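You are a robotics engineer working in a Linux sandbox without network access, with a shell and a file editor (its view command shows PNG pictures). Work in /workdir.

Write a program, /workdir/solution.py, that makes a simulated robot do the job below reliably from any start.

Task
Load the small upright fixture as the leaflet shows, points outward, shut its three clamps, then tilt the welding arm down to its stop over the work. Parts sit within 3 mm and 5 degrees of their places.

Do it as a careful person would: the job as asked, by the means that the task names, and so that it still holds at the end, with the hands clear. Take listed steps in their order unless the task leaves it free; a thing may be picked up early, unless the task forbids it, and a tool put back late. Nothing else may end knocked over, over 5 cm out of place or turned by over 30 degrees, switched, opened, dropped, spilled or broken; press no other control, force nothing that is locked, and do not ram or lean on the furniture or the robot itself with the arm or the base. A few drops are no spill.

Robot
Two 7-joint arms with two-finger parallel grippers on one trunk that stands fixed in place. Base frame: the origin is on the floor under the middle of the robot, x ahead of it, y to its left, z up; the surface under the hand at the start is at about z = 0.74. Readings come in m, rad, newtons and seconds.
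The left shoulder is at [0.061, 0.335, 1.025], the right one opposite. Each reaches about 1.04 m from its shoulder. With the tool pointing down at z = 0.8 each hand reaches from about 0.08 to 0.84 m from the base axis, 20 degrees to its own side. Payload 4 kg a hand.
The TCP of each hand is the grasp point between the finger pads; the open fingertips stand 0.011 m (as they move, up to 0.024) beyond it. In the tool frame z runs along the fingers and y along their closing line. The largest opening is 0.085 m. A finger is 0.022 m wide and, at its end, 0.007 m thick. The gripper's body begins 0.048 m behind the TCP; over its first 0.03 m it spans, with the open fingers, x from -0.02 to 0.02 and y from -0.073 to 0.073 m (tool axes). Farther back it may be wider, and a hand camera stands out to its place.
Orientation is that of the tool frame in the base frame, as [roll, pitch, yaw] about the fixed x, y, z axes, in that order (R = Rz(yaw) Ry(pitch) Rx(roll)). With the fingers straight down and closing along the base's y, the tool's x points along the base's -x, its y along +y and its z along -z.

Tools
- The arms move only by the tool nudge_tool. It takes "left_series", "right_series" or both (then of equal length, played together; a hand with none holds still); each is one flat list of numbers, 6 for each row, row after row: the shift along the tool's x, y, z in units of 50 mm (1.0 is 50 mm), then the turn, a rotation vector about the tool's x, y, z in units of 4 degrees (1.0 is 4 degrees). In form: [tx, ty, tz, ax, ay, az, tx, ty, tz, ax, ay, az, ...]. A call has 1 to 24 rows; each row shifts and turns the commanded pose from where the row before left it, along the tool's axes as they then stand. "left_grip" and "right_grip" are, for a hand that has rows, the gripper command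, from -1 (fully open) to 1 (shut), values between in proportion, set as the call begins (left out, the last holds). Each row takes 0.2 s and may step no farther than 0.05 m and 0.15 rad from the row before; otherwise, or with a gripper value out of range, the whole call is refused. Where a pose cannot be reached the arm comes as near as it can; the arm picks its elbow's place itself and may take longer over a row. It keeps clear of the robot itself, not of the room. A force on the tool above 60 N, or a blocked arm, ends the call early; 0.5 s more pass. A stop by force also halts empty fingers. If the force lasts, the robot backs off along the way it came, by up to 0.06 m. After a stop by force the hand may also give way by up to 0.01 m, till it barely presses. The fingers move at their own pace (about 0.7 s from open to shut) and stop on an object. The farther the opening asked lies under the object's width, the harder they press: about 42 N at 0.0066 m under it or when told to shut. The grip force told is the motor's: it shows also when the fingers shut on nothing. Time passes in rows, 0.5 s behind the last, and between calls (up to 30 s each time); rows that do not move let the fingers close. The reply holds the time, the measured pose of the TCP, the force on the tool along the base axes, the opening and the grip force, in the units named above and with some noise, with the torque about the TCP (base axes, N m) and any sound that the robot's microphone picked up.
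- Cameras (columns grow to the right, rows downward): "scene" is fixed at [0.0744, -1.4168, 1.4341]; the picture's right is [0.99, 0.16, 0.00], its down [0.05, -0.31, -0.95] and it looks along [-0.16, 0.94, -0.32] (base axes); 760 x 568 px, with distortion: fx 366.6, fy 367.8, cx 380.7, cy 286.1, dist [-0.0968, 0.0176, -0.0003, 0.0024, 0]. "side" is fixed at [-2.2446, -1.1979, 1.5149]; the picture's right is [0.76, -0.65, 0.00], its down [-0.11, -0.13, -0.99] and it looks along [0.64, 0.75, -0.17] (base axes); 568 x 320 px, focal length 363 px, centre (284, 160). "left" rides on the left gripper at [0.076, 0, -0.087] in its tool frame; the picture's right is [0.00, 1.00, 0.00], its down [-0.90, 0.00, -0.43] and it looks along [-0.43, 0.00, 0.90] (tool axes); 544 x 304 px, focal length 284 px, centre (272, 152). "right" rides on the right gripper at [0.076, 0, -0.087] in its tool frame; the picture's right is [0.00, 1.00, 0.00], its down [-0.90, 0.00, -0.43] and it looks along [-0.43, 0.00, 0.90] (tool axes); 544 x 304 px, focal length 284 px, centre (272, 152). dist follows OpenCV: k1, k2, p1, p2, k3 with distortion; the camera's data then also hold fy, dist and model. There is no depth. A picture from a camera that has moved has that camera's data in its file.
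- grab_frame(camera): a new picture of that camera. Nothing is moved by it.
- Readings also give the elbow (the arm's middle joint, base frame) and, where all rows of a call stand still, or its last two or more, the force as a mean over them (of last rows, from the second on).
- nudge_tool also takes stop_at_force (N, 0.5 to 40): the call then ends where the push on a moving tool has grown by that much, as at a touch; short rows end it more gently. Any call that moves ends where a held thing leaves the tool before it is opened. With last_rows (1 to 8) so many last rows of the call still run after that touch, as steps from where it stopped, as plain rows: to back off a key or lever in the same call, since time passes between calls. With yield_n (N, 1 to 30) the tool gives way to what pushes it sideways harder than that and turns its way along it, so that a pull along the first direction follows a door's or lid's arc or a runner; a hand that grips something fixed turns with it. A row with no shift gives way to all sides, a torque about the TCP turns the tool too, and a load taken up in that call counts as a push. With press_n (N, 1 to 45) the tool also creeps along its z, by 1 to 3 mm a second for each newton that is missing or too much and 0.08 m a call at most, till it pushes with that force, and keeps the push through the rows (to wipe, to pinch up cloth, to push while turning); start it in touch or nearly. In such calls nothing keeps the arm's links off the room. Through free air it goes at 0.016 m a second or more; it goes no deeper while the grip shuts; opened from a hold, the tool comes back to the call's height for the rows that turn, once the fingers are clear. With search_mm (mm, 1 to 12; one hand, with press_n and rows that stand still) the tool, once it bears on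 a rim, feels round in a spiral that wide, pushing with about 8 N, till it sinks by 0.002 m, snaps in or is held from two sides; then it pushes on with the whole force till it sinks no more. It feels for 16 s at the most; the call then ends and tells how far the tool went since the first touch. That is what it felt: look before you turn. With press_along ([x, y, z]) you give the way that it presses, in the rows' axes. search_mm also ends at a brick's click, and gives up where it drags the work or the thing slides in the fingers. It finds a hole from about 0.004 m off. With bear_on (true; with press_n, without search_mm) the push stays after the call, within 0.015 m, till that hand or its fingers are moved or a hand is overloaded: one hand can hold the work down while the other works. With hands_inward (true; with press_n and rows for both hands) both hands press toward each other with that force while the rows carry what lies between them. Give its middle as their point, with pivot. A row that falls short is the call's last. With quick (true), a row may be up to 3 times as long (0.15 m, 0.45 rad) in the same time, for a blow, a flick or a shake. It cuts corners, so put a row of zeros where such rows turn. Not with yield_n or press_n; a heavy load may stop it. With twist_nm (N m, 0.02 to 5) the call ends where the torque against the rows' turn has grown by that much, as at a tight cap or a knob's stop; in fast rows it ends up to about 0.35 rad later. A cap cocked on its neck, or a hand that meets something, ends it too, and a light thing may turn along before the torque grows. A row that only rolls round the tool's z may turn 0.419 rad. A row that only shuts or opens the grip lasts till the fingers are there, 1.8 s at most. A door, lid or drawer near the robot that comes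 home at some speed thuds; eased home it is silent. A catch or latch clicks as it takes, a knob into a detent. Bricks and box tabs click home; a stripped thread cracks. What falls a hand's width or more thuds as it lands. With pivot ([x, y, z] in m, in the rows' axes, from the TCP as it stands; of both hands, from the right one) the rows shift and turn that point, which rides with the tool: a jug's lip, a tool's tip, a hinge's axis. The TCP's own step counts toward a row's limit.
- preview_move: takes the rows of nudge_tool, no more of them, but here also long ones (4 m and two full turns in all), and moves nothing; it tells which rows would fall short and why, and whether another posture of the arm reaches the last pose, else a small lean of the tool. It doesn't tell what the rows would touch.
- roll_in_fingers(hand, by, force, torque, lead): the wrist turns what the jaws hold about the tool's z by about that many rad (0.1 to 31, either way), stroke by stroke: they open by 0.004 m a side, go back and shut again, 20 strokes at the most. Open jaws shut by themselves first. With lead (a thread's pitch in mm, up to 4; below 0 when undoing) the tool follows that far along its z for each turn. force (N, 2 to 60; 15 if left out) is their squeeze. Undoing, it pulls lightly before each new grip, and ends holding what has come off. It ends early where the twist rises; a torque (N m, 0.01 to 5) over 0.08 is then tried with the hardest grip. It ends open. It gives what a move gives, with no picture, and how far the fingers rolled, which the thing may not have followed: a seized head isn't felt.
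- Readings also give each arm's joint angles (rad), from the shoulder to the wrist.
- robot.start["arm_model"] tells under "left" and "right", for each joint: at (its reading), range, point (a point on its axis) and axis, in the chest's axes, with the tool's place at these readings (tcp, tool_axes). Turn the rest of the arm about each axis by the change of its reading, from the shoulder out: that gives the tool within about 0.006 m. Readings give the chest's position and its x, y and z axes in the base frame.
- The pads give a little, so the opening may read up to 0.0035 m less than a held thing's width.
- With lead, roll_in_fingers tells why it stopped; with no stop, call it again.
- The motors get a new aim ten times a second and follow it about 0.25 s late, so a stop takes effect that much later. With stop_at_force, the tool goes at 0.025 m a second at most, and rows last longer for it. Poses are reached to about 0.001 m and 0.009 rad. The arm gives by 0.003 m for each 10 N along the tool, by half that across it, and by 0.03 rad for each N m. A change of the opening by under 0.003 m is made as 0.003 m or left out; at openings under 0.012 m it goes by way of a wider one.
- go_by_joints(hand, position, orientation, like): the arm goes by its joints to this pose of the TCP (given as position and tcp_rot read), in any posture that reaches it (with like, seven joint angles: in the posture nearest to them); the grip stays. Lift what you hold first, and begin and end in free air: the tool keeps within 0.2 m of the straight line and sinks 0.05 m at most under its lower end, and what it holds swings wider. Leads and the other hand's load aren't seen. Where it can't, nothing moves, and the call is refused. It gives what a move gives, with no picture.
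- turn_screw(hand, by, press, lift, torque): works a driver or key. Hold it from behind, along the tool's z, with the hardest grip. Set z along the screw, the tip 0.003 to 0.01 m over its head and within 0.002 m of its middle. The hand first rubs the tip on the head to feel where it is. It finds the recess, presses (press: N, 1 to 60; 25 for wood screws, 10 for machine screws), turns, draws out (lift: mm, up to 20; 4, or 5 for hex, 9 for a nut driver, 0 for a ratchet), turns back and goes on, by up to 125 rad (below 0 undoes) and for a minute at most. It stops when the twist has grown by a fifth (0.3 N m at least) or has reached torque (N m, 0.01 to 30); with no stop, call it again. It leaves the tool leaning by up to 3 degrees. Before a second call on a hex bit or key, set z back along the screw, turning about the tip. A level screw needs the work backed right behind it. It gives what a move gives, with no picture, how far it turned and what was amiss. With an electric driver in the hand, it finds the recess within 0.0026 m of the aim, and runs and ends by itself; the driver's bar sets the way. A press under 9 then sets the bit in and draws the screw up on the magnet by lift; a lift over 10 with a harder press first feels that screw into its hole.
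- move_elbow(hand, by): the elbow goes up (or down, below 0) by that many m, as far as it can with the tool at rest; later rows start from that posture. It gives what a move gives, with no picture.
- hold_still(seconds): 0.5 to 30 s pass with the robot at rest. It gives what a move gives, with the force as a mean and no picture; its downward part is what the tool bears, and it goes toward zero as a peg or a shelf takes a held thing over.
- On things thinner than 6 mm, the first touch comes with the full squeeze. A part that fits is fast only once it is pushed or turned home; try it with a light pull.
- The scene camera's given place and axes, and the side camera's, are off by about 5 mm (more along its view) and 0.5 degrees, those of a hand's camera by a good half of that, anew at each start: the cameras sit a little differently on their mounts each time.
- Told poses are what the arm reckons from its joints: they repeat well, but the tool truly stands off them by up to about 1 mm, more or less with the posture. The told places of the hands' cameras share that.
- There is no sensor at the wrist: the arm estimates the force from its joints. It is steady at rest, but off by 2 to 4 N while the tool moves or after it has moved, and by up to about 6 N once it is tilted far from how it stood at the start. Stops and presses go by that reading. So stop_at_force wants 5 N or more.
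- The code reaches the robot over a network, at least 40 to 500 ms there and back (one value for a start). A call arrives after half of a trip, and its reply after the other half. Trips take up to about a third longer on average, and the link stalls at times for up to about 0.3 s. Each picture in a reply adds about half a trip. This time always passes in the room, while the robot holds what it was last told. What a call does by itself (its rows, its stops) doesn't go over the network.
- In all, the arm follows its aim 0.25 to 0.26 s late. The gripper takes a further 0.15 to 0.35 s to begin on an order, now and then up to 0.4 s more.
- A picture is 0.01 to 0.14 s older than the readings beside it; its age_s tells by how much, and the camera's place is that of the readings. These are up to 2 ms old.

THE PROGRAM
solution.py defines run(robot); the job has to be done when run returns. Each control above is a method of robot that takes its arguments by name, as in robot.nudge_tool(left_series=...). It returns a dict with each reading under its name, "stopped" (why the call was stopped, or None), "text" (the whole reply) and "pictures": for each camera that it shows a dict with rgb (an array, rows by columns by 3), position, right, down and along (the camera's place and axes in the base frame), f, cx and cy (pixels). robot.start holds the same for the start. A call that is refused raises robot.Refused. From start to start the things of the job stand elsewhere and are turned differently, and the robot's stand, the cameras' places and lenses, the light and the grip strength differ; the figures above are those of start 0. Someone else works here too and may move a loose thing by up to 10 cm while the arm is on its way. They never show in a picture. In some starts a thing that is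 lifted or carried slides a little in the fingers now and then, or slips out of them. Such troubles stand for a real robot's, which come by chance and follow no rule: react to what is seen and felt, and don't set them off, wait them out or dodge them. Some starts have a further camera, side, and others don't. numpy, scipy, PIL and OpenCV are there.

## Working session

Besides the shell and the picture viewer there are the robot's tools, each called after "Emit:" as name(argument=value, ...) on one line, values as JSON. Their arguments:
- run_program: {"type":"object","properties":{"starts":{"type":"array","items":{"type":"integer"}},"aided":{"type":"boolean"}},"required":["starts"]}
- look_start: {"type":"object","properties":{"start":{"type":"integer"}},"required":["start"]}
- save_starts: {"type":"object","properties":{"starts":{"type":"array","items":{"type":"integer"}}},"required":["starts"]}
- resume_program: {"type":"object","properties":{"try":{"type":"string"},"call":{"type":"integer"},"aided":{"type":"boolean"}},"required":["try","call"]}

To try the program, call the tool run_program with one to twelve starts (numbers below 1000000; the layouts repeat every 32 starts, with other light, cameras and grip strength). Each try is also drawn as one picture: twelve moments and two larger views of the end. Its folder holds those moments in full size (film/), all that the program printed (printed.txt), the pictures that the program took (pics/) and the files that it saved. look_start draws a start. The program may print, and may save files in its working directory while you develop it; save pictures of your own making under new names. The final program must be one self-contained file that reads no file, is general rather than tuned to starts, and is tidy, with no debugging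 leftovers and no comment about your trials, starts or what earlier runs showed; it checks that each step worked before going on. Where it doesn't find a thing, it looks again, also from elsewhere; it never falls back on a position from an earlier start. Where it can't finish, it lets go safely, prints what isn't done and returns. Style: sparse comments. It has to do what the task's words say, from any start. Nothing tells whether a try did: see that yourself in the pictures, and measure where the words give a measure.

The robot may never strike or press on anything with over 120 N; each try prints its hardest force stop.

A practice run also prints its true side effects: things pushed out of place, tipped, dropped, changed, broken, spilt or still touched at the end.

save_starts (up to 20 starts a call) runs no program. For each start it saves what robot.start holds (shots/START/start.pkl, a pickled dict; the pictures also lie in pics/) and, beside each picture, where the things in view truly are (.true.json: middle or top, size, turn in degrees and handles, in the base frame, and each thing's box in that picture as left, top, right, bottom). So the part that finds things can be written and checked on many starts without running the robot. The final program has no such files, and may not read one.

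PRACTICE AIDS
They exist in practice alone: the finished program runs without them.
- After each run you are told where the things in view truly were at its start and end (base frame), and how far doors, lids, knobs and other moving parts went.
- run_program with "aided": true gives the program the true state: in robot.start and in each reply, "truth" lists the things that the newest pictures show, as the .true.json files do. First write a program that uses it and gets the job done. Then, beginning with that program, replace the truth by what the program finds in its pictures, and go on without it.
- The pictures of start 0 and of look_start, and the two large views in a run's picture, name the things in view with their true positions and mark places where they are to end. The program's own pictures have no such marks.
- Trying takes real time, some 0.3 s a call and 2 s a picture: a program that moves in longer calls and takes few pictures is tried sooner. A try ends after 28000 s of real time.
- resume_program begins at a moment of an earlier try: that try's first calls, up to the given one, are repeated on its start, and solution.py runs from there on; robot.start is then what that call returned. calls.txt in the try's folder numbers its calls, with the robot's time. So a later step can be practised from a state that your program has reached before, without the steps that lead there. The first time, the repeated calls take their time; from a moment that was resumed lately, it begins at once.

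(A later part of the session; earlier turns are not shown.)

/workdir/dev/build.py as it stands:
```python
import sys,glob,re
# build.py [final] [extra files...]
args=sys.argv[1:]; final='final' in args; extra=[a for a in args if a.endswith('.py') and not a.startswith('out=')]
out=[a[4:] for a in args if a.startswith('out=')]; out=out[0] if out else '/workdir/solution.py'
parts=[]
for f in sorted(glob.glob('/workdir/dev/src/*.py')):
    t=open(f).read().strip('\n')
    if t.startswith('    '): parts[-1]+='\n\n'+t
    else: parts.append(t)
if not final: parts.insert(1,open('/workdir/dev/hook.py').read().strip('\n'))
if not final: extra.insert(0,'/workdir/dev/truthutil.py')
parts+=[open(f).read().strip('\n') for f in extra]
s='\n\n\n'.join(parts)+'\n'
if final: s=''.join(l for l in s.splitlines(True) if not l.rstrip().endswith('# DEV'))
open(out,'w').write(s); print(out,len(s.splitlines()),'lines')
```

```bash
cd /workdir && cat dev/src/80_job.py dev/src/65_look.py
```

```text
# ---------------------------------------------------------------- the job

class Job(Handler):
    def __init__(self, robot):
        super().__init__(robot)
        self.slots, self.intent, self.lost = fixture_slots(), None, None
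        self.checked = self.clamped = False

    def next_transfer(self, slot):
        """The part to be moved for a slot's sake, and its transfer."""
        held = [arm.load for arm in self.arms if arm.load]
        loose = sorted((p for p in self.parts if p.kind is slot.kind and not p.slot), key=lambda p: self.remoteness(p, slot))
        intent, self.intent = self.intent, None
        if held and intent and (plan := self.refitted(intent)) and self.passable(plan):
            return held[0], plan
        if held:
            wishes = [(held[0], slot)] * (held[0].kind is slot.kind) + [(held[0], None)]
        else:
            wishes = [(part, None) for part in self.hemmed_in(slot) if slot.kind is UPRIGHT] + [(part, slot) for part in loose]
            wishes += [(other, None) for part in loose for other in self.parts
                       if other is not part and not other.slot and gaps(other.boxes()[None], part.boxes(), 60)[0] < 50]
        for part, goal in wishes:
            if plan := self.plan(part, goal):
                return part, plan
        self.drop_off()
        for part in loose:
            self.examine(part)
        raise NoWay(f'no way to move the {slot.kind.name} on')

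    def fill(self, slot):
        """One step toward having a slot's part in it."""
        part, plan = self.next_transfer(slot)
        log('PUT' if plan.arm.load else 'PICK', slot.name, plan.arm.name, plan.place.name or None, 0, pp(plan.pick @ inv(DOWN)), pp(plan.release))  # DEV
        pose = plan.path[-1] if plan.arm.load else plan.pick
        try:
            if plan.arm.load:
                self.put(plan)
            else:
                self.pick(part, plan)
                self.intent = plan.arm.load and plan
        except Setback as setback:
            self.failures += [(plan.arm, pose)] * (4 if isinstance(setback, NoWay) else 1)
            raise

    @staticmethod
    def remoteness(part, slot):
        return norm(part.middle - slot.pose[:3, 3]) - 10 * part.middle[2]

    def overview(self):
        """Views of all the parts in the fixture from two sides."""
        self.tag = 'check'  # DEV
        points = np.concatenate([carry(slot.pose, [(-15, 0, 0), 2 * slot.kind.middle - (15, 0, 0)]) for slot in self.slots])
        return [self.look_with_either(points, 330, heading=heading, elevation=42) for heading in (20, -20)]

    def check_loaded(self):
        views, self.checked = self.overview(), True
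        for slot in self.slots[:1:-1]:
            self.check_slot(slot, views)

    def check_clamped(self):
        for slot in self.slots[2:]:
            slot.part.pose, slot.play = slot.pose, 4
        views = self.overview()
        with suppress(Lost):
            self.clamped = all(self.sits(slot, views) for slot in self.slots[2:])
        if not self.clamped:
            raise Setback('a tube does not lie against its stop')

    def choose(self, paths, width, lever):
        """The roomiest and easiest of some (cost, path) for the hand at a lever, and the arm for it."""
        obstacles, best = self.obstacles([lever]), (np.inf, None, None)
        for cost, path in paths:
            gap = gaps(dense(path, 10, 5)[:, None] @ hand_boxes(width), obstacles, 15).min()
            for arm in self.arms_in_use if gap > 3 else ():
                total = cost + 6 / gap + 0.5 * arm.parked + self.misgiving(arm, path[0])
                if total < best[0]:
                    best = min(best, (total + self.least_strain(arm, path), arm, path), key=lambda option: option[0])
        if best[1] is None:
            raise NoWay(f'the {lever.name} is out of reach')
        self.failures.append((best[1], best[2][0]))
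        return best[1:]

    def shut(self, lever):
        """Pushes a clamp's grip round with the closed fingertips until it has snapped over and bears on its stop."""
        def tool(tips, lean, yaw):
            return shift(*tips) @ turn(y=-lean) @ turn(z=yaw) @ DOWN @ shift(z=-tip(0))

        angles, paths = np.arange(-10, 112, 10), []
        for lean in (0, 12, 24):
            if lever is self.clamps[2]:
                arc = [carry(lever.pose(a), (42, -15, 0)) for a in angles[1:]]
                paths += [(lean / 20, [tool(p, lean, yaw) for p in [arc[0] + (18, 0, 0), *arc, arc[-1] - (2, 0, 4)]])
                          for yaw in (90, -90)]
            else:
                way = -np.sign(lever.hinge[1, 3])
                paths += [(abs(lean - 12) / 40 + abs(share - 0.7) + flip / 300,
                           [tool(carry(lever.pose(a), (46, -20, 0)) - (0, 0, 10), lean, flip + way * share * (a + 10)) for a in angles])
                          for share in (0.7, 0.45) for flip in (0, 180)]
        arm, path = self.choose([(cost, [backed(path[0], 45), *path]) for cost, path in paths], 0, lever)
        self.travel(arm, path)
        self.tag = 'before ' + lever.name  # DEV
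        self.snap(arm)
        arm.grip(0)
        arm.go(path[1:2], step=5, touch=10)
        if not arm.move(path[2:-3], step=4, touch=25):
            arm.move(path[-3:], step=2, touch=10)
        reached = min(range(len(path)), key=lambda k: apart(path[k], arm.tool)[0])
        lever.angle = min(lever.travel, 10 * reached)
        back = path[max(1, min(reached - 1, len(path) - 5))]
        arm.go([back, backed(back, 45)], step=8, touch=20)
        lever.angle = self.lever_angle(arm, lever)
        lever.home = lever.angle > lever.travel - 10

    def tilt(self, lever):
        """Leads the welding arm by its handle down to its stop."""
        def tool(angle, lean, share, yaw):
            return shift(*lever.grip(angle)) @ turn(y=-lean - share * angle) @ turn(z=yaw) @ DOWN @ shift(z=-8)

        angles = [lever.angle, *np.arange(lever.angle + 4, 48, 4), max(48, lever.angle), 58]
        paths = [(abs(share - 0.5) + abs(lean - 10) / 60 + yaw / 300, [tool(a, lean, share, yaw) for a in angles])
                 for lean in (-10, 0, 10, 22, 35) for share in (0.7, 0.5, 0.3) for yaw in (0, 180)]
        arm, path = self.choose([(cost, [backed(path[0], 55), *path]) for cost, path in paths], 50, lever)
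        self.travel(arm, path)
        arm.grip(50)
        self.tag = 'before ' + lever.name  # DEV
        self.snap(arm)
        arm.go(path[1:2], step=5, touch=10)
        arm.grip(0)
        borne = 19 < arm.width < 30 and (arm.move(path[2:-1], step=5, touch=20) or arm.move(path[-1:], step=2, touch=11))
        borne = borne and arm.width > 21
        x, y, _ = carry(inv(lever.hinge), carry(arm.tool, (0, 0, 8)))
        lever.angle = felt = math.degrees(math.atan2(y, x))
        arm.grip(50)
        arm.go([backed(arm.tool, 55)], step=8, touch=20)
        lever.angle = self.lever_angle(arm, lever)
        log('felt', felt)  # DEV
        lever.home = bool(borne) and felt > lever.travel - 2 and lever.angle > lever.travel - 4

    def to_do(self):
        """The steps that remain, in the leaflet's order."""
        steps = [(f'find the {self.lost.kind.name}', self.search)] if self.lost else []
        steps += [(f'load the {slot.name}', partial(self.fill, slot)) for slot in self.slots if not slot.part]
        steps += [('check the loaded parts', self.check_loaded)] * (not self.checked)
        steps += [(f'shut the {lever.name}', partial(self.shut, lever)) for lever in self.clamps if not lever.home]
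        steps += [('check the clamped parts', self.check_clamped)] * (not self.clamped)
        return steps + [('tilt the welding arm', partial(self.tilt, self.welder))] * (not self.welder.home)

    def forget(self, part):
        """Lets go of a part that has been moved or has fallen; till it is found the hands keep above it."""
        for arm in self.arms:
            if not arm.parked and arm.width < part.kind.width + 8:
                arm.grip(part.kind.width + 14)
        self.draw_back()
        self.parts.remove(part)
        if part.slot:
            part.slot.part = None
        self.lost, self.floor = part, FLOOR + np.ptp(part.kind.points[:, 2])

    def search(self):
        seats = [slot for slot in self.slots if slot.kind is self.lost.kind and not slot.part]
        self.find_again(self.lost, [self.lost.pose, *(slot.pose for slot in seats)])
        self.lost, self.floor, found = None, FLOOR, self.parts[-1]
        for slot in seats:
            if found.kind is not FOOT and slot.holds(found.pose):
                slot.take(found)

    def work(self):
        views = self.find_fixture()
        self.find_parts(views)
        self.map_bench(views)
        tries = Counter()
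        while self.to_do():
            name, step = self.to_do()[0]
            tries[name] += 1
            if tries[name] > (40 if name.startswith(('load', 'find')) else 4):
                return
            try:
                step()
            except Lost as lost:
                print(f'{name}: {lost}')
                log('SETBACK', lost)  # DEV
                self.forget(lost.part)
            except Setback as setback:
                print(f'{name}: {setback}')
                log('SETBACK', setback)  # DEV
                tries[name] += 3 * name.startswith(('load', 'find'))
                self.draw_back()

    def leave(self):
        """Sets down what is still held and takes both hands out of the way."""
        for arm in sorted(self.arms_in_use, key=lambda arm: arm.parked):
            for _ in range(3):
                with suppress(Setback):
                    if arm.load and (plan := self.plan(arm.load, None)):
                        self.put(plan)
            with suppress(Setback):
                self.drop_off()
            with suppress(Setback):
                self.draw_back()
                self.park(arm)


def run(robot):
    job = Job(robot)
    try:
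        job.work()
    except (Missing, Setback) as trouble:
        print(trouble)
        log('GIVING UP', trouble)  # DEV
    except Exception:  # DEV
        save_shots(robot)  # DEV
        raise  # DEV
    job.leave()
    left = [name for name, _ in job.to_do()]
    print('Not done: ' + ', '.join(left) + '.' if left else 'The fixture is loaded and clamped, the welding arm is down.')
    save_shots(robot)  # DEV
    def look(self, arm, points, distance, heading=0., like=None, then=(), but=None, elevation=68):
        """A picture of some points from about a distance and a heading, or with the hand turned about as in 'like';
        if possible in a posture that can go on through the poses in 'then'."""
        points = np.atleast_2d(points)
        middle, blockers, obstacles = points.mean(0), self.blockers(but), self.obstacles()
        wanted = [] if like is None else [(like @ arm.mount)[:3, :3]]
        wanted += [(turn(z=heading + a) @ turn(y=e - 65) @ DOWN @ arm.mount)[:3, :3]
                   for a in range(0, 360, 30) for e in (elevation, elevation - 17, elevation + 17)]
        options = []
        for axes, far in itertools.product(wanted, (1, 1.25, 0.85, 1.6, 2)):
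            camera = frame(axes, middle) @ turn(x=-7) @ shift(z=-distance * far)
            seen = carry(inv(camera), points)
            seen = (np.abs(seen[:, :2] / seen[:, 2:] - (0, -0.12)) < (0.85, 0.38)).all(1) & ~hidden(points, camera[:3, 3], blockers)
            cost = apart(frame(axes), frame(wanted[0]))[1] / 90 + 2 * abs(far - 1) + 5 * (1 - seen.mean())
            options.append((cost, camera @ inv(arm.mount)))
        options.sort(key=lambda option: option[0])
        tools = (tool for _, tool in options if gaps((tool @ hand_boxes(round(OPEN)))[None], obstacles, 25)[0] >= 24
                 and self.postures(arm, [tool], planning=True))
        for tool in itertools.islice(tools, 3):
            try:
                self.travel(arm, [tool], then)
            except Setback:
                self.draw_back()
                continue
            if arm.width < OPEN - 3:
                arm.grip(OPEN)
            return self.snap(arm)
        raise NoWay('no place to look from')

    def look_with_either(self, points, distance, **options):
        """The same with the working hand or, if that cannot get there, with the other."""
        *others, last = sorted(self.arms_in_use, key=lambda arm: arm.parked)
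        for arm in others:
            with suppress(NoWay):
                return self.look(arm, points, distance, **options)
        return self.look(last, points, distance, **options)

    def find_fixture(self):
        """Ties both arms and their cameras to the fixture; returns the views that were taken for it."""
        views = [View(arm, self.robot.start['pictures'][arm.name]) for arm in self.arms]
        pose, score = spot_fixture(views, self.clamps)
        for yaw, arm in itertools.product((0, 30, -30), self.arms):
            if score > 0.65:
                break
            arm.move([arm.base @ shift(*arm.told[:2, 3], 1230) @ turn(z=yaw) @ DOWN])
            views.append(self.snap(arm))
            pose, score = spot_fixture(views, self.clamps)
        if score < 0.45:
            raise Missing('the fixture was not found')
        for arm in self.arms:
            arm.base = arm.mean_base = inv(pose) @ arm.base
        for arm in self.arms[::-1]:
            for k, (x, y, heading) in enumerate(((0, 60, 15), (60, 150, 75), (0, 0, 0), (0, 40, 40))):
                if not arm.calibrated:
                    with suppress(NoWay):
                        views.append(self.look(arm, (x, arm.side * y, 30), 440, -arm.side * heading))
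                    if k:
                        self.calibrate(arm, [view for view in views if view.arm is arm])
        self.arms_in_use = [arm for arm in self.arms if arm.calibrated]
        if not self.arms_in_use:
            raise Missing('the fixture could not be made out')
        return [view for view in views if view.arm.calibrated]

    def map_bench(self, views):
        """Marks where the bench is bare, but for the parts, and what else stands on it."""
        odd = []
        for view in views:
            known = self.open_pixels(view) & ~view.cover([carry(b, CORNERS) for p in self.parts for b in p.boxes()], 3)
            odd.append(np.where(np.abs(view.warm - view.arm.wood - 0.07) > 0.33, 1., -1.) * known)
        self.free = self.hull(views, odd, 0) < -0.5
        for part in self.parts:
            offsets = carry(inv(part.pose), BENCH_GRID.level(part.middle[2])) - part.kind.middle
            self.free |= (np.abs(offsets) < np.ptp(part.kind.points, axis=0) / 2 + 25).all(2)
        self.free &= on_bench(BENCH_GRID.points)
        tops = ((self.hull(views, odd, 18) > 0.4) & on_bench(BENCH_GRID.points)).astype(np.uint8)
        boxes = [BEYOND]
        for outline in cv2.findContours(cv2.morphologyEx(tops, cv2.MORPH_OPEN, np.ones((6, 6))), cv2.RETR_EXTERNAL,
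                                        cv2.CHAIN_APPROX_SIMPLE)[0]:
            centre, (a, b), yaw = cv2.minAreaRect(BENCH_GRID.points[outline[:, 0, 1], outline[:, 0, 0]].astype(np.float32))
            boxes.append(shift(*centre) @ turn(z=yaw) @ box(-a / 2 - 2, a / 2 + 2, -b / 2 - 2, b / 2 + 2, 0, 25))
        self.clutter = np.array(boxes)
        log('clutter', [(b[:2, 3].round(), norm(b[:3, :2], axis=0).round()) for b in boxes[1:]])  # DEV

    def missing(self):
        return [kind for kind, count in NEEDED.items() if sum(part.kind is kind for part in self.parts) < count]

    def adopt(self, parts):
        for part in parts:
            taken = np.concatenate([LEAFLETS, *(other.boxes() for other in self.parts)])
            if part.kind in self.missing() and gaps(part.boxes()[None], taken, 1)[0] > -4:
                self.parts.append(part)
                self.clutter = self.clutter[gaps(self.clutter, part.boxes(), 1) > -4]
                log('part', part.kind.name, pp(part.pose), log_truth(self, part))  # DEV

    def survey(self, views, stops, distance=400, elevation=68, within=np.inf):
        """Looks at some stops (x, y, heading) on the bench, and adds to the views, until all the parts have turned up
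        within some distance of a stop."""
        self.tag = 'survey'  # DEV
        for x, y, heading in stops:
            if self.missing():
                with suppress(NoWay):
                    views.append(self.look_with_either((x, y, 0), distance, heading=heading, elevation=elevation))
                    for some in (views, views[-1:])[len(views) < 2:]:
                        self.adopt(p for p in self.find_lying(some, self.missing()) if norm(p.middle[:2] - (x, y)) < within)

    def find_parts(self, views):
        self.adopt(self.find_lying(views, self.missing()))
        self.survey(views, ROUND)
        if self.missing():
            raise Missing(f'the {self.missing()[0].name} was not found')

    def find_again(self, lost, seats):
        """Looks for a part, first round where it was last and at some seats that it may have dropped into."""
        x, y, _ = lost.middle
        side = math.copysign(1, -y)
        rounds = (([(x, y, 0), (x, y, 70 * side)], 400, 68), ([(x, y, 30), (x, y, -30)], 320, 48),
                  ([(x + 80, y, 110 * side), (x, y, -70 * side)], 340, 60))
        views = []
        for stops, distance, elevation in rounds:
            self.survey(views, stops, distance, elevation, 220)
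            for part in self.find_astray(views[-3:], lost, seats) if views and self.missing() else ():
                self.adopt([part])
                try:
                    self.examine(part)
                except Setback:
                    self.parts = [other for other in self.parts if other is not part]
        self.find_parts(views)

    def locate(self, part, views, reach, tilt=0.3, shade=0.3, glimpse=False):
        """Finds a part anew within reach of where it is thought to be; unless it is a glimpse, whichever way round."""
        kind, middle = part.kind, part.middle
        poses = np.concatenate([nearby(Part(kind, way), reach) for way in ([part.pose] if glimpse else ways_of(kind, part.pose))])
        borne, whole = sum(view.within(self.open_pixels(view, part)).scan(kind.edges, inv(view.pose) @ poses) for view in views)
        fits = [self.fit_part(part, pose, views, (reach / 4, reach / 4, tilt, tilt, tilt, reach / 4), (4, 2.5, 1.5), shade)
                for pose in [part.pose, *leaders(poses, borne - whole / 2, kind.points, 10)]]
        fit = max(fits, key=lambda fit: fit.evidence + 1.5 * (apart(fit.pose, part.pose)[1] < 30)
                  - 3 * norm(carry(fit.pose, kind.middle) - middle) / reach)
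        log('locate', kind.name, change(part.pose, fit.pose), round(fit.support, 2), round(fit.weight), [round(f.evidence) for f in fits], end=' ')  # DEV
        part.pose = fit.pose
        log(pp(part.pose), log_truth(self, part))  # DEV
        if fit.evidence < -3 if glimpse else fit.support < 0.5:
            raise Lost(part)

    def inspect(self, arm, part, like, then):
        """Takes a good look at a loose part before the hand closes in on it."""
        self.tag = 'inspect ' + part.kind.name  # DEV
        view = self.look(arm, part.outline(), part.viewing_distance(), like=like, then=then, but=part)
        self.locate(part, [view], 12)

    def examine(self, part):
        """Takes a close look at a part from two sides, without assuming that it lies level."""
        self.tag = 'examine ' + part.kind.name  # DEV
        views = [self.look_with_either(part.outline(), part.viewing_distance(), heading=heading, but=part, elevation=45)
                 for heading in (25, -25)]
        self.locate(part, views, 8, tilt=2, shade=0.7)

    def check_hold(self, arm):
        """Measures how the load sits in the fingers."""
        arm.mind_load()
        self.tag = 'hold ' + arm.load.kind.name  # DEV
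        before = arm.hold  # DEV
        arm.hold, arm.down = self.fit_hold(arm, self.snap(arm)), -arm.tool[2, :3]
        arm.load.pose = arm.tool @ arm.hold
        log('hold', (carry(arm.hold @ inv(before), PADS) - PADS), change(before, arm.hold)[3:], log_truth(self, arm.load))  # DEV
        arm.mind_load()

    @staticmethod
    def fit_hold(arm, view):
        """A load can slide downward between the pads and turn about their closing line."""
        kind, to_camera = arm.load.kind, inv(arm.mount @ arm.lens)

        def fitted(hold):
            sighting = Sighting(view, kind.edges, lambda x: to_camera @ about(PADS, twist(x)) @ hold, kind.shades, 0.7)
            x = align([sighting], (1.5, 0.3, 1.5, 0.3, 1.5, 0.3), (4, 3, 2, 1.5))
            return Match(about(PADS, twist(x)) @ hold, [sighting])

        def merit(fit):
            slide = carry(fit.pose @ inv(arm.hold), PADS) - PADS
            sunk = max(0, *downs @ slide)
            return fit.evidence - sunk / 5 - (slide @ slide - sunk ** 2) / 3 - apart(arm.hold, fit.pose)[1] / 3 + 2 * (fit is fits[0])

        downs = unit(np.array([arm.down, -arm.tool[2, :3], arm.down - arm.tool[2, :3]]) * (1, 0, 1))
        slides = np.array([down * slide + np.cross(down, (0, side, 0))
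                           for down in downs for slide in np.arange(-3, 31, 1.5) for side in (-3.6, -1.8, 0, 1.8, 3.6)])
        pivots = np.arange(-24, 25, 2)
        holds = np.array([shift(*slide) for slide in slides])[:, None] @ [about(PADS, turn(y=a)) @ arm.hold for a in pivots]
        holds, odds = holds.reshape(-1, 4, 4), np.add.outer(norm(slides, axis=1), 2 * np.abs(pivots)).ravel() / 200
        borne, whole = view.scan(kind.edges, to_camera @ holds)
        fits = [fitted(hold) for hold in [arm.hold, *leaders(holds, borne / (whole + 2) - odds, kind.points, 10, 3)]]
        log('   fits', [(round(merit(f)), round(f.support, 1)) for f in fits])  # DEV
        return max(fits, key=merit).pose

    def lever_angle(self, arm, lever):
        """Looks where a lever's coloured grip stands."""
        self.tag = 'after ' + lever.name  # DEV
        angles = np.arange(-15, lever.travel + 16)
        points = np.array([carry(lever.pose(a), [(lever.radius + r, 0, 0) for r in range(-9, 10, 3)]) for a in angles])
        view = self.look(arm, points[15:-15:8, 3], 170 + lever.radius, like=arm.tool, but=lever)
        pixels = view.project(carry(inv(view.pose), points)).astype(np.float32)
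        shown = cv2.remap(view.colour(lever.colour).astype(np.float32), pixels, None, cv2.INTER_LINEAR).mean(1)
        shown *= np.abs(angles - angles[shown.argmax()]) < 700 / lever.radius
        log('lever', lever.name, round(shown.max(), 2), np.average(angles, weights=shown + 1e-9).round(1), lever_now(self))  # DEV
        if shown.max() < 0.3:
            raise Setback(f'the {lever.name} is not to be seen')
        return float(np.average(angles, weights=shown).clip(0, lever.travel))
```

```bash
cd /workdir && cat dev/src/30_arm.py dev/src/60_watch.py; sleep 400; cat /tmp/fakeall.txt
```

```text
# ---------------------------------------------------------------- the arms

STAND = np.array([box(-45, 45, -45, 45, 740, 1700), box(-160, 150, -450, 450, 640, 745)]
                 + both([box(10, 110, 285, 385, 740, 1000)]))
TRUNK = np.array([*STAND, *both([shift(61, 335) @ turn(z=a) @ box(-62, 62, -26, 26, 960, 1130) for a in (0, 45, 90, 135)])])


class Chain:
    """An arm's kinematics in the robot's base frame; joint angles are in rad."""

    def __init__(self, start, name):
        model, chest = start['arm_model'][name], np.array(start['chest position'])
        self.home, self.range = np.array(model['at']), np.array(model['range'])
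        self.points, self.axes = (np.array(model['point']) + chest) * 1000, unit(np.array(model['axis']))
        self.tool = frame(Rotation.from_matrix(np.transpose(model['tool_axes'])).as_matrix(),
                          (model['tcp'] + chest) * 1000)
        self.skew = np.array([np.cross(np.eye(3), axis) for axis in self.axes])
        self.straight, points, axes = (a[0] for a in self.forward(np.zeros((1, 7))))
        self.signs = np.sign(np.where(np.arange(7) % 2, axes[:, 1], axes[:, 2]))
        self.shoulder = points[1]
        self.lengths = np.diff(np.r_[points[1::2, 2], self.straight[2, 3]])

    def forward(self, q):
        """Tool poses, joint points and joint axes for rows of joint angles."""
        d = (q - self.home)[..., None, None]
        links = np.tile(np.eye(4), q.shape + (1, 1))
        links[..., :3, :3] += np.sin(d) * self.skew + (1 - np.cos(d)) * (self.skew @ self.skew)
        links[..., :3, 3] = self.points - (links[..., :3, :3] @ self.points[..., None])[..., 0]
        for k in range(1, 7):
            links[:, k] = links[:, k - 1] @ links[:, k]
        points = (links[..., :3, :3] @ self.points[..., None])[..., 0] + links[..., :3, 3]
        return links[:, 6] @ self.tool, points, (links[..., :3, :3] @ self.axes[..., None])[..., 0]

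    def follow(self, q, poses):
        """Joint paths of least motion from each posture in q through the poses, and their worst misses."""
        paths, worst = [], np.zeros(len(q))
        for pose in poses:
            for _ in range(3):
                tool, points, axes = self.forward(q)
                jacobian = np.concatenate([np.cross(axes, tool[:, None, :3, 3] - points) / 1000, axes], 2)
                spin = np.cross(tool[:, :3, :3], pose[:3, :3], axisa=1, axisb=0).sum(1) / 2
                miss = np.c_[(pose[:3, 3] - tool[:, :3, 3]) / 1000, spin]
                square = jacobian.transpose(0, 2, 1) @ jacobian + 1e-5 * np.eye(6)
                q = q + (jacobian @ np.linalg.solve(square, miss[..., None]))[..., 0]
            paths.append(q)
            worst = np.maximum(worst, norm(miss, axis=1))
        return np.stack(paths, 1), worst

    def span(self, poses):
        """Distances from the shoulder to the wrist."""
        return norm(poses[..., :3, 3] - self.lengths[2] * poses[..., :3, 2] - self.shoulder, axis=-1)

    def postures(self, pose):
        """Postures with the elbow up that come close to a pose."""
        def euler(m):
            a, b = np.arctan2(m[1, 2], m[0, 2]), np.arccos(np.clip(m[2, 2], -1, 1))
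            c = np.arctan2(m[2, 1], -m[2, 0])
            return (a, b, c), (a + np.pi, -b, c + np.pi)

        upper, fore, hand = self.lengths
        wrist = pose[:3, 3] - hand * pose[:3, 2] - self.shoulder
        span, way = min(norm(wrist), upper + fore - 1), unit(wrist)
        bend = np.arccos(np.clip((span ** 2 - upper ** 2 - fore ** 2) / (2 * upper * fore), -1, 1))
        lift = np.arctan2(fore * np.sin(bend), upper + fore * np.cos(bend))
        up, found = unit((0, 0, 1) - way * way[2]), []
        for swivel in np.radians(np.arange(-72, 73, 18)):
            z = np.cos(lift) * way + np.sin(lift) * (np.cos(swivel) * up + np.sin(swivel) * np.cross(way, up))
            x = unit(way - z * (way @ z))
            axes = np.c_[x, np.cross(z, x), z]
            rest = (axes @ turn(y=np.degrees(bend))[:3, :3]).T @ pose[:3, :3] @ self.straight[:3, :3].T
            found += [np.r_[a, bend, b] * self.signs for a in euler(axes) for b in euler(rest)]
        q = (np.array(found) + np.pi) % (2 * np.pi) - np.pi
        return q[self.margin(q) > 0.04]

    def margin(self, q):
        return np.minimum(q - self.range[:, 0], self.range[:, 1] - q).min(-1)


class Arm:
    """One arm with its gripper and camera. 'told' poses are in the robot's frame, 'base' maps them to the world."""

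    def __init__(self, robot, name, readings):
        self.robot, self.name, self.readings = robot, name, readings
        self.side = 1 if name == 'left' else -1
        self.chain = Chain(robot.start, name)
        self.base = self.mean_base = shift(-500, 0, -740)
        self.aim = self.told
        self.mount = inv(self.told) @ camera_pose(robot.start['pictures'][name])
        self.lens, self.wood = np.eye(4), None
        self.calibrated = self.parked = False
        self.load = self.hold = self.down = None
        self.refused = []

    def read(self, key):
        return np.array(self.readings[f'{self.name}_{key}'], float)

    @property
    def told(self):
        return frame(Rotation.from_euler('xyz', self.read('tcp_rot')).as_matrix(), self.read('position') * 1000)

    @property
    def tool(self):
        return self.base @ self.told

    @property
    def joints(self):
        return self.read('joint angles')

    @property
    def width(self):
        return float(self.read('opening') * 1000)

    @property
    def force(self):
        return self.base[:3, :3] @ self.read('wrist_force')

    @property
    def dangling(self):
        return self.load is not None and dangles(self.load.kind, self.hold)

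    def boxes(self):
        hand = hand_boxes(round(self.width))
        return hand if self.load is None else np.concatenate([hand, self.hold @ self.load.kind.boxes])

    def links(self, q):
        """Tool poses and the boxes of upper arm and forearm, in the world."""
        tools, points, _ = self.chain.forward(q)
        shoulder, elbow, wrist = points[:, 1], points[:, 3], points[:, 5]
        links = np.stack([rod(shoulder + 0.3 * (elbow - shoulder), elbow + 45 * unit(elbow - shoulder), 50),
                          rod(elbow, wrist + 45 * unit(wrist - elbow), 48)], 1)
        return self.base @ tools, self.base @ links

    def call(self, control, **arguments):
        try:
            reply = getattr(self.robot, control)(**arguments)
        except self.robot.Refused as refusal:
            raise NoWay(f'{control} was refused: {refusal}')
        self.readings.update(reply)
        if self.load is not None:
            self.load.pose = self.tool @ self.hold
        log_call(self, control, arguments, reply)  # DEV
        return reply

    def play(self, poses, **options):
        """Sends told poses as rows; returns why the motion ended early, if it did."""
        for first in range(0, len(poses), 24):
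            path = [self.aim, *poses[first:first + 24]]
            rows = [change(a, b) / (50, 50, 50, 4, 4, 4) for a, b in zip(path, path[1:])]
            reply = self.call('nudge_tool', **{self.name + '_series': np.ravel(rows).tolist()}, **options)
            distance, angle = apart(path[-1], self.told)
            trouble = reply['stopped'] or ('out of reach' if 'out of reach' in reply['text'] or distance > 20 else None)
            astray = (distance > 2.5 or angle > 1.2) and norm(self.force) < 7
            self.aim = self.told if trouble or astray else path[-1]
            if trouble:
                return trouble
        return None

    def move(self, path, step=30., touch=None, trim=False):
        """Moves through world poses. touch: force that ends it; trim: makes up for the present tracking error."""
        self.parked = False
        to_told = (self.aim @ inv(self.told) if trim else np.eye(4)) @ inv(self.base)
        stops, poses = [self.aim, *(to_told @ pose for pose in path)], [self.aim]
        for a, b, c in zip(stops, stops[1:], stops[2:] + stops[-1:]):
            poses += list(dense([a, b], step, min(7, 1 + step / 4))[1:])
            if touch is None and unit(change(a, b)) @ unit(change(b, c)) < 0.85:
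                poses.append(b)
        return self.play(poses[1:], **({} if touch is None else {'stop_at_force': touch}))

    def go(self, path, **options):
        trouble = self.move(path, **options)
        self.mind_load()
        if trouble:
            raise Setback(trouble)

    def mind_load(self):
        if self.load is not None and self.width < self.load.kind.width - 6:
            part, self.load = self.load, None
            raise Lost(part, 'slipped out')

    def swing(self, q):
        """Goes by the joints to a posture; tells whether the arm is now in it."""
        self.parked = False
        pose = self.chain.forward(q[None])[0][0]
        try:
            reply = self.call('go_by_joints', hand=self.name, position=(pose[:3, 3] / 1000).tolist(), like=q.tolist(),
                              orientation=roll_pitch_yaw(pose))
        except NoWay as refusal:
            log('REFUSED', refusal, self.joints, q, pp(self.base @ pose @ inv(DOWN)))  # DEV
            self.refused.append(q)
            return False
        self.aim = pose if apart(pose, self.told)[0] < 5 else self.told
        if reply['stopped']:
            raise Setback(reply['stopped'])
        log('   swung', q, np.abs(self.joints - q).max().round(2))  # DEV
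        return np.abs(self.joints - q).max() < 0.3

    def grip(self, width):
        command = float(np.clip(1 - 2 * width / OPEN, -1, 1))
        self.call('nudge_tool', **{self.name + '_series': [0.] * 30, self.name + '_grip': command})

    def rest(self):
        self.call('hold_still', seconds=0.5)


def camera_pose(picture):
    axes = np.c_[picture['right'], picture['down'], picture['along']]
    return frame(Rotation.from_matrix(axes).as_matrix(), np.array(picture['position']) * 1000)
# ---------------------------------------------------------------- finding things

BENCH_GRID = Grid(-260, 460, -380, 500, 2)
ROUND = [(-90, -90, 0), (-90, 110, 0), (110, -150, 90), (110, 260, -70), (150, -60, 150), (260, 280, 0),
         (150, 120, -140), (-90, 0, 80), (-90, 0, -80), (280, -150, 60), (-60, 300, 0), (-60, -220, 0)]


class Watch(Cell):
    """Keeps the model of the cell in step with what the hand cameras show."""

    def __init__(self, robot):
        super().__init__(robot)
        self.free, self.arms_in_use = None, []

    def snap(self, arm):
        arm.rest()
        view = View(arm, arm.call('grab_frame', camera=arm.name)['pictures'][arm.name])
        keep_shot(self, view)  # DEV
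        if arm.calibrated:
            self.register(view)
        return view

    def blockers(self, but=None):
        loads = [arm.load.boxes() for arm in self.arms if arm.load not in (None, but)]
        return np.concatenate([self.things([but]), LEAFLETS, *loads])

    def calibrate(self, arm, views):
        """Fits the fixture's place and the camera's seat on the gripper to views of the fixture and the fingers."""
        def fixture(x, k):
            return inv(twist(x) @ arm.mean_base @ views[k].told @ twist(x[12 + 6 * k:]) @ twist(x[6:]))

        fingers = [Sighting(view.within(np.ones_like(view.usable)), PAD_EDGES, lambda x: inv(arm.mount @ twist(x[6:])))
                   for view in views]
        sightings = fingers + [Sighting(view, FIXTURE_EDGES, lambda x, k=k: fixture(x, k), self.blockers())
                               for k, view in enumerate(views)]
        spread = np.r_[15, 15, 1.5, 0.08, 0.08, 3, 3, 3, 5, 0.4, 0.4, 0.4, (0.3, 0.3, 0.3, 0.05, 0.05, 0.05) * len(views)]
        seats = []
        for seat in itertools.product((0, -4, 4), (0, -4, 4), (0, -6, 6, -12, 12)):
            x = align(fingers[:1], spread[:12], (6, 4, 2.5, 1.5), np.r_[np.zeros(6), seat, 0, 0, 0])
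            seats.append((fingers[0].support, np.pad(x, (0, 6 * len(views)))))
        quality, x = 0, max(seats, key=lambda item: item[0])[1]
        for attempt in range(10):
            guess = x + bool(attempt) * self.random.normal(0, np.minimum(spread, 5)) * (np.arange(len(x)) < 6)
            guess = align(sightings, spread, (12, 9, 7, 6, 5, 4, 3, 2, 1.5, 1.5), guess)
            if support(sightings) > quality:
                quality, x = support(sightings), guess
            if quality > 0.82 or quality > 0.72 and attempt > 2:
                break
        log('calibrate', arm.name, attempt, round(quality, 2), x[:6], x[6:12], [(s.count, round(s.support, 2)) for s in sightings])  # DEV
        if quality > 0.6:
            arm.base = arm.mean_base = twist(x) @ arm.mean_base
            arm.lens, arm.calibrated = twist(x[6:]), True
            for k, view in enumerate(views):
                view.nudge = x[12 + 6 * k:][:6]
            arm.wood = np.median([self.wood_colour(view) for view in views])
            if not self.other(arm).calibrated:
                self.other(arm).base = self.other(arm).mean_base = arm.base

    def register(self, view):
        """Takes up the arm's small error in its present posture from the fixture's edges."""
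        arm = view.arm
        sighting = Sighting(view, FIXTURE_EDGES, lambda x: inv(arm.mean_base @ view.told @ twist(x) @ arm.lens), self.blockers())
        x = align([sighting], (0.8, 0.8, 0.8, 0.12, 0.12, 0.12), (3, 2, 1.5))
        log('register', x, sighting.count, round(sighting.support, 2))  # DEV
        if sighting.count > 40 and sighting.support > 0.35:
            view.nudge = x
        arm.base = arm.mean_base @ view.told @ twist(view.nudge) @ inv(view.told)

    def open_pixels(self, view, but=None):
        """The pixels in which neither the hand nor the fixture or a part in it stands."""
        fixed = [t.boxes() for t in (*self.clamps, self.welder, *self.parts) if t is not but and getattr(t, 'slot', True)]
        return view.usable & ~view.cover([carry(b, CORNERS) for b in np.concatenate([FIXTURE, *fixed])], 2)

    def wood_colour(self, view):
        middle = (np.abs(view.ground()[..., :2] - (20, 20)) < (180, 300)).all(2)
        return np.percentile(view.warm[middle & self.open_pixels(view)], 60)

    def metal(self, view):
        """1 where a picture shows bare metal, -1 where it shows the bench, 0 where it cannot tell."""
        return ((view.arm.wood - 0.25 - view.warm) / 0.1).clip(-1, 1) * (self.open_pixels(view) & (brink(view.ground()) > 0))

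    @staticmethod
    def outline_match(kind, pose, views, metal):
        """How well a lying part's top shows as metal with bench around it, 1 at best; its sides mirror the bench."""
        solids = [carry(pose, solid) for solid in kind.solids]
        top = solids[0][solids[0][:, 2] > solids[0][:, 2].max() - 1]
        inside = np.concatenate([e[view.cover([top])] for view, e in zip(views, metal)])
        around = np.concatenate([e[view.cover(solids, 4) & ~view.cover(solids, 1)] for view, e in zip(views, metal)])
        return (inside.sum() / max(np.count_nonzero(inside), 30) - around.sum() / max(np.count_nonzero(around), 30)) / 2

    def fit_part(self, part, pose, views, spread, reaches, shade=0.3):
        """Refines a part's pose; spread is along and about the world's axes at the part's middle."""
        middle = carry(pose, part.kind.middle)

        def moved(x):
            return about(middle, twist(x)) @ pose

        def place(x, view):
            return inv(view.pose) @ moved(x)

        blockers = np.concatenate([inv(pose) @ self.blockers(part), part.kind.shades])
        sightings = [Sighting(view, part.kind.edges, lambda x, view=view: place(x, view), blockers, shade) for view in views]
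        x = align(sightings, spread, reaches)
        return Match(moved(x), sightings)

    @staticmethod
    def hull(views, metal, height):
        """A map of the bench at some height: 1 where the views show metal, -1 where they show the bench."""
        layers = np.array([view.flatten(e, BENCH_GRID, height) for view, e in zip(views, metal)])
        return (layers.sum(0) / np.maximum((np.abs(layers) > 0.05).sum(0), 1)).astype(np.float32)

    @staticmethod
    def footprints(hull, length, width, count=6):
        """The best places for a rectangle of metal with bench around it."""
        cell, size = BENCH_GRID.cell, 580
        found = []
        for yaw in range(0, 90 if length == width else 180, 4):
            warp = cv2.getRotationMatrix2D((hull.shape[1] / 2, hull.shape[0] / 2), -yaw, 1)
            warp[:, 2] += size / 2 - np.array(hull.shape[::-1]) / 2
            turned = cv2.warpAffine(hull, warp, (size, size))

            def total(image, margin):
                return cv2.boxFilter(image, -1, ((width + margin) // cell | 1, (length + margin) // cell | 1), normalize=False)

            known = (np.abs(turned) > 0.05).astype(np.float32)
            area = length * width / cell ** 2
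            inside = total(turned, -3) / np.maximum(total(known, -3), 0.5 * area)
            around = (total(turned, 14) - total(turned, 2)) / np.maximum(total(known, 14) - total(known, 2), (length + width) * 1.5)
            score = (inside - around) / 2
            for i, j in np.argwhere((score > 0.62) & (score == cv2.dilate(score, np.ones((9, 9))))):
                column, row = cv2.invertAffineTransform(warp) @ (j, i, 1)
                found.append((score[i, j], BENCH_GRID.origin + cell * np.array([row, column]), yaw))
        best = []
        for score, place, yaw in sorted(found, key=lambda item: -item[0]):
            if len(best) < count and on_bench(place) and all(norm(place - pose[:2, 3]) > 30 for pose in best):
                best.append(shift(*place) @ turn(z=yaw))
        return best

    def find_lying(self, views, kinds):
        """Parts of these kinds that the views show lying on the bench, the surest first."""
        metal, found = [self.metal(view) for view in views], []
        for kind in kinds:
            probe = Part(kind, np.eye(4))
            length, width, height = np.ptp(carry(kind.rests[0], kind.solids[0]), axis=0).round().astype(int)
            for place in self.footprints(self.hull(views, metal, height), length - 12 * (kind is UPRIGHT), width):
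                poses = [place @ rest for rest in kind.rests]
                fits = [self.fit_part(probe, pose, views, (8, 8, 0.3, 0.2, 0.2, 5), (6, 4, 2.5, 1.5)) for pose in poses]
                rated = [(self.outline_match(kind, fit.pose, views, metal), fit) for fit in fits]
                outline, fit = max(rated, key=lambda r: r[0] + 0.3 * r[1].support)
                log('   cand', kind.name, pp(fit.pose), [(round(r[0], 2), round(r[1].support, 2)) for r in rated], round(fit.weight))  # DEV
                if outline > 0.7 and fit.support > 0.35 and fit.weight > 9:
                    found.append((outline + 0.3 * fit.support, Part(kind, fit.pose)))
        return [part for _, part in sorted(found, key=lambda item: -item[0])]

    def unexplained(self, view):
        """The pixels that neither the hand nor an edge of anything known takes up."""
        to_camera, known = inv(view.pose), self.blockers()
        marks = np.zeros(view.size[::-1], np.uint8)
        for edges, pose in [(FIXTURE_EDGES, np.eye(4)), *((part.kind.edges, part.pose) for part in self.parts)]:
            points, ways, _ = view.edge_samples(edges, to_camera @ pose, inv(pose) @ known)
            for a, b in zip(*(view.project(carry(to_camera @ pose, points + k * ways)).round().astype(int) for k in (-5, 5))):
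                cv2.line(marks, a, b, 1, 4)
        busy = [FITTINGS, *(thing.boxes() for thing in (*self.clamps, self.welder))]
        return (marks == 0) & view.usable & ~view.cover([carry(b, CORNERS) for b in np.concatenate(busy)], 1)

    def find_astray(self, views, lost, seats):
        """A lost part where colour does not tell: near some seats, standing on the bench or lying on the base plate."""
        kind, probe = lost.kind, Part(lost.kind, lost.pose)
        places = Grid(-130, 130, -130, 130, 4).level(0).reshape(-1, 3) + lost.middle * (1, 1, 0)
        on_plate = places[(np.abs(places - (8, 0, 0)) < np.add((48, 170, 1), np.ptp(kind.points, axis=0).max() / 2)).all(1)]
        groups = [nearby(Part(kind, seat), 12) for seat in seats]
        groups.append(strewn(shift(z=5) @ kind.rests[0], on_plate, range(0, 90 if kind is FOOT else 180, 5)))
        groups += [strewn(np.eye(4), places, range(0, 360, 18))] * (kind is UPRIGHT)
        views, fits = [view.within(self.unexplained(view)) for view in views], []
        for poses in groups:
            poses = poses[gaps(poses[:, None] @ kind.boxes, FIXTURE, 0) > -3.5] if len(poses) else poses
            if not len(poses):
                continue
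            borne, whole = sum(view.scan(kind.edges, inv(view.pose) @ poses) for view in views)
            for pose in leaders(poses, borne - whole / 2, kind.points, 3, 10):
                fits += [self.fit_part(probe, way, views, (4, 4, 2, 3, 3, 4), (4, 2.5, 1.5), 0.7) for way in ways_of(kind, pose)]
        fit = max(fits, key=lambda fit: fit.evidence)
        log('   astray', pp(fit.pose), round(fit.support, 2), sorted(round(f.evidence) for f in fits)[::-1][:12])  # DEV
        return [Part(kind, fit.pose)] if fit.evidence > 3 else []
```

```bash
cd /workdir && sleep 240; cat /tmp/fakeall.txt; pgrep -af fake.py
```

```text
0 parts 5 t=702 calls=301 swings=56 pics=63 cpu=63 r_ l> r> l_ l_ l> l_ l> l> 
1 parts 5 t=632 calls=273 swings=29 pics=63 cpu=60 r_ l> l_ l> l_ l> l_ l> l> 
2 parts 5 t=664 calls=287 swings=18 pics=67 cpu=51 r_ r> r_ l> r_ r> r_ r> r_ r> 
3 parts 5 t=573 calls=235 swings=30 pics=54 cpu=42 l> r> l_ l> l_ l> l> 
4 parts 5 t=646 calls=271 swings=43 pics=59 cpu=49 l_ l> l> l_ l> l_ l> l> 
5 parts 5 t=665 calls=279 swings=41 pics=62 cpu=48 l> r_ l> l_ l> l_ l> l_ l> 
6 parts 5 t=624 calls=261 swings=33 pics=58 cpu=42 l> r_ r> l_ l> l_ l> l> 
7 parts 5 t=565 calls=240 swings=35 pics=55 cpu=41 l> l> l_ l> l_ l> l> 
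8 parts 5 t=693 calls=301 swings=30 pics=66 cpu=50 r_ r> r> l_ l> l_ l_ l> l_ l> 
9 parts 5 t=593 calls=251 swings=23 pics=58 cpu=36 l> l> l_ l_ l> l_ l> l> 
10 parts 5 t=663 calls=283 swings=31 pics=62 cpu=43 l> r_ l> l_ l> l_ l> l_ l> 
11 parts 5 t=642 calls=267 swings=29 pics=60 cpu=45 l_ l> l> l_ l> l_ l> l> 
12 parts 5 t=597 calls=241 swings=35 pics=55 cpu=38 l> l> l_ l> l_ l> l> 
13 parts 5 t=553 calls=236 swings=10 pics=60 cpu=34 l> l_ l> l_ l> l_ l> l> 
14 parts 5 t=597 calls=249 swings=19 pics=58 cpu=32 l> r_ r> l_ l> l_ l> l> 
15 parts 5 t=536 calls=227 swings=25 pics=55 cpu=28 l> l> l_ l> l_ l> l> 
16 parts 5 t=686 calls=284 swings=51 pics=58 cpu=42 l> r_ r> l_ l> l_ l> l> 
17 parts 5 t=670 calls=269 swings=43 pics=58 cpu=35 l> r_ l> l_ l> l_ l> l> 
18 parts 5 t=589 calls=244 swings=23 pics=60 cpu=35 r> r> r_ r> r_ r> r_ r> 
19 parts 5 t=587 calls=253 swings=26 pics=58 cpu=37 l> r_ l> l_ l> l_ l> l> 
20 parts 5 t=626 calls=271 swings=23 pics=62 cpu=34 l> r_ l> l_ l> l_ l> l_ l> 
21 parts 5 t=601 calls=258 swings=25 pics=58 cpu=37 l> r_ l> l_ l> l_ l> l> 
```

```bash
cd /workdir && python dev/build.py && cp -r dev/src dev/src_v2 && cat dev/lg.sh
```

```text
/workdir/solution.py 2295 lines
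#!/bin/bash
# lg.sh folder : condensed log
grep -vE "hold_ |^   shot|^register|   cand|grab |go_by|^   #.*nudge|   trial|   route|   swung|   fits|   hemmed|^clutter|^calibrate|^part " $1/log.txt | sed -E 's/ +/ /g; s/\[ /[/g; s/ \]/]/g' | cut -c1-${2:-170}
```

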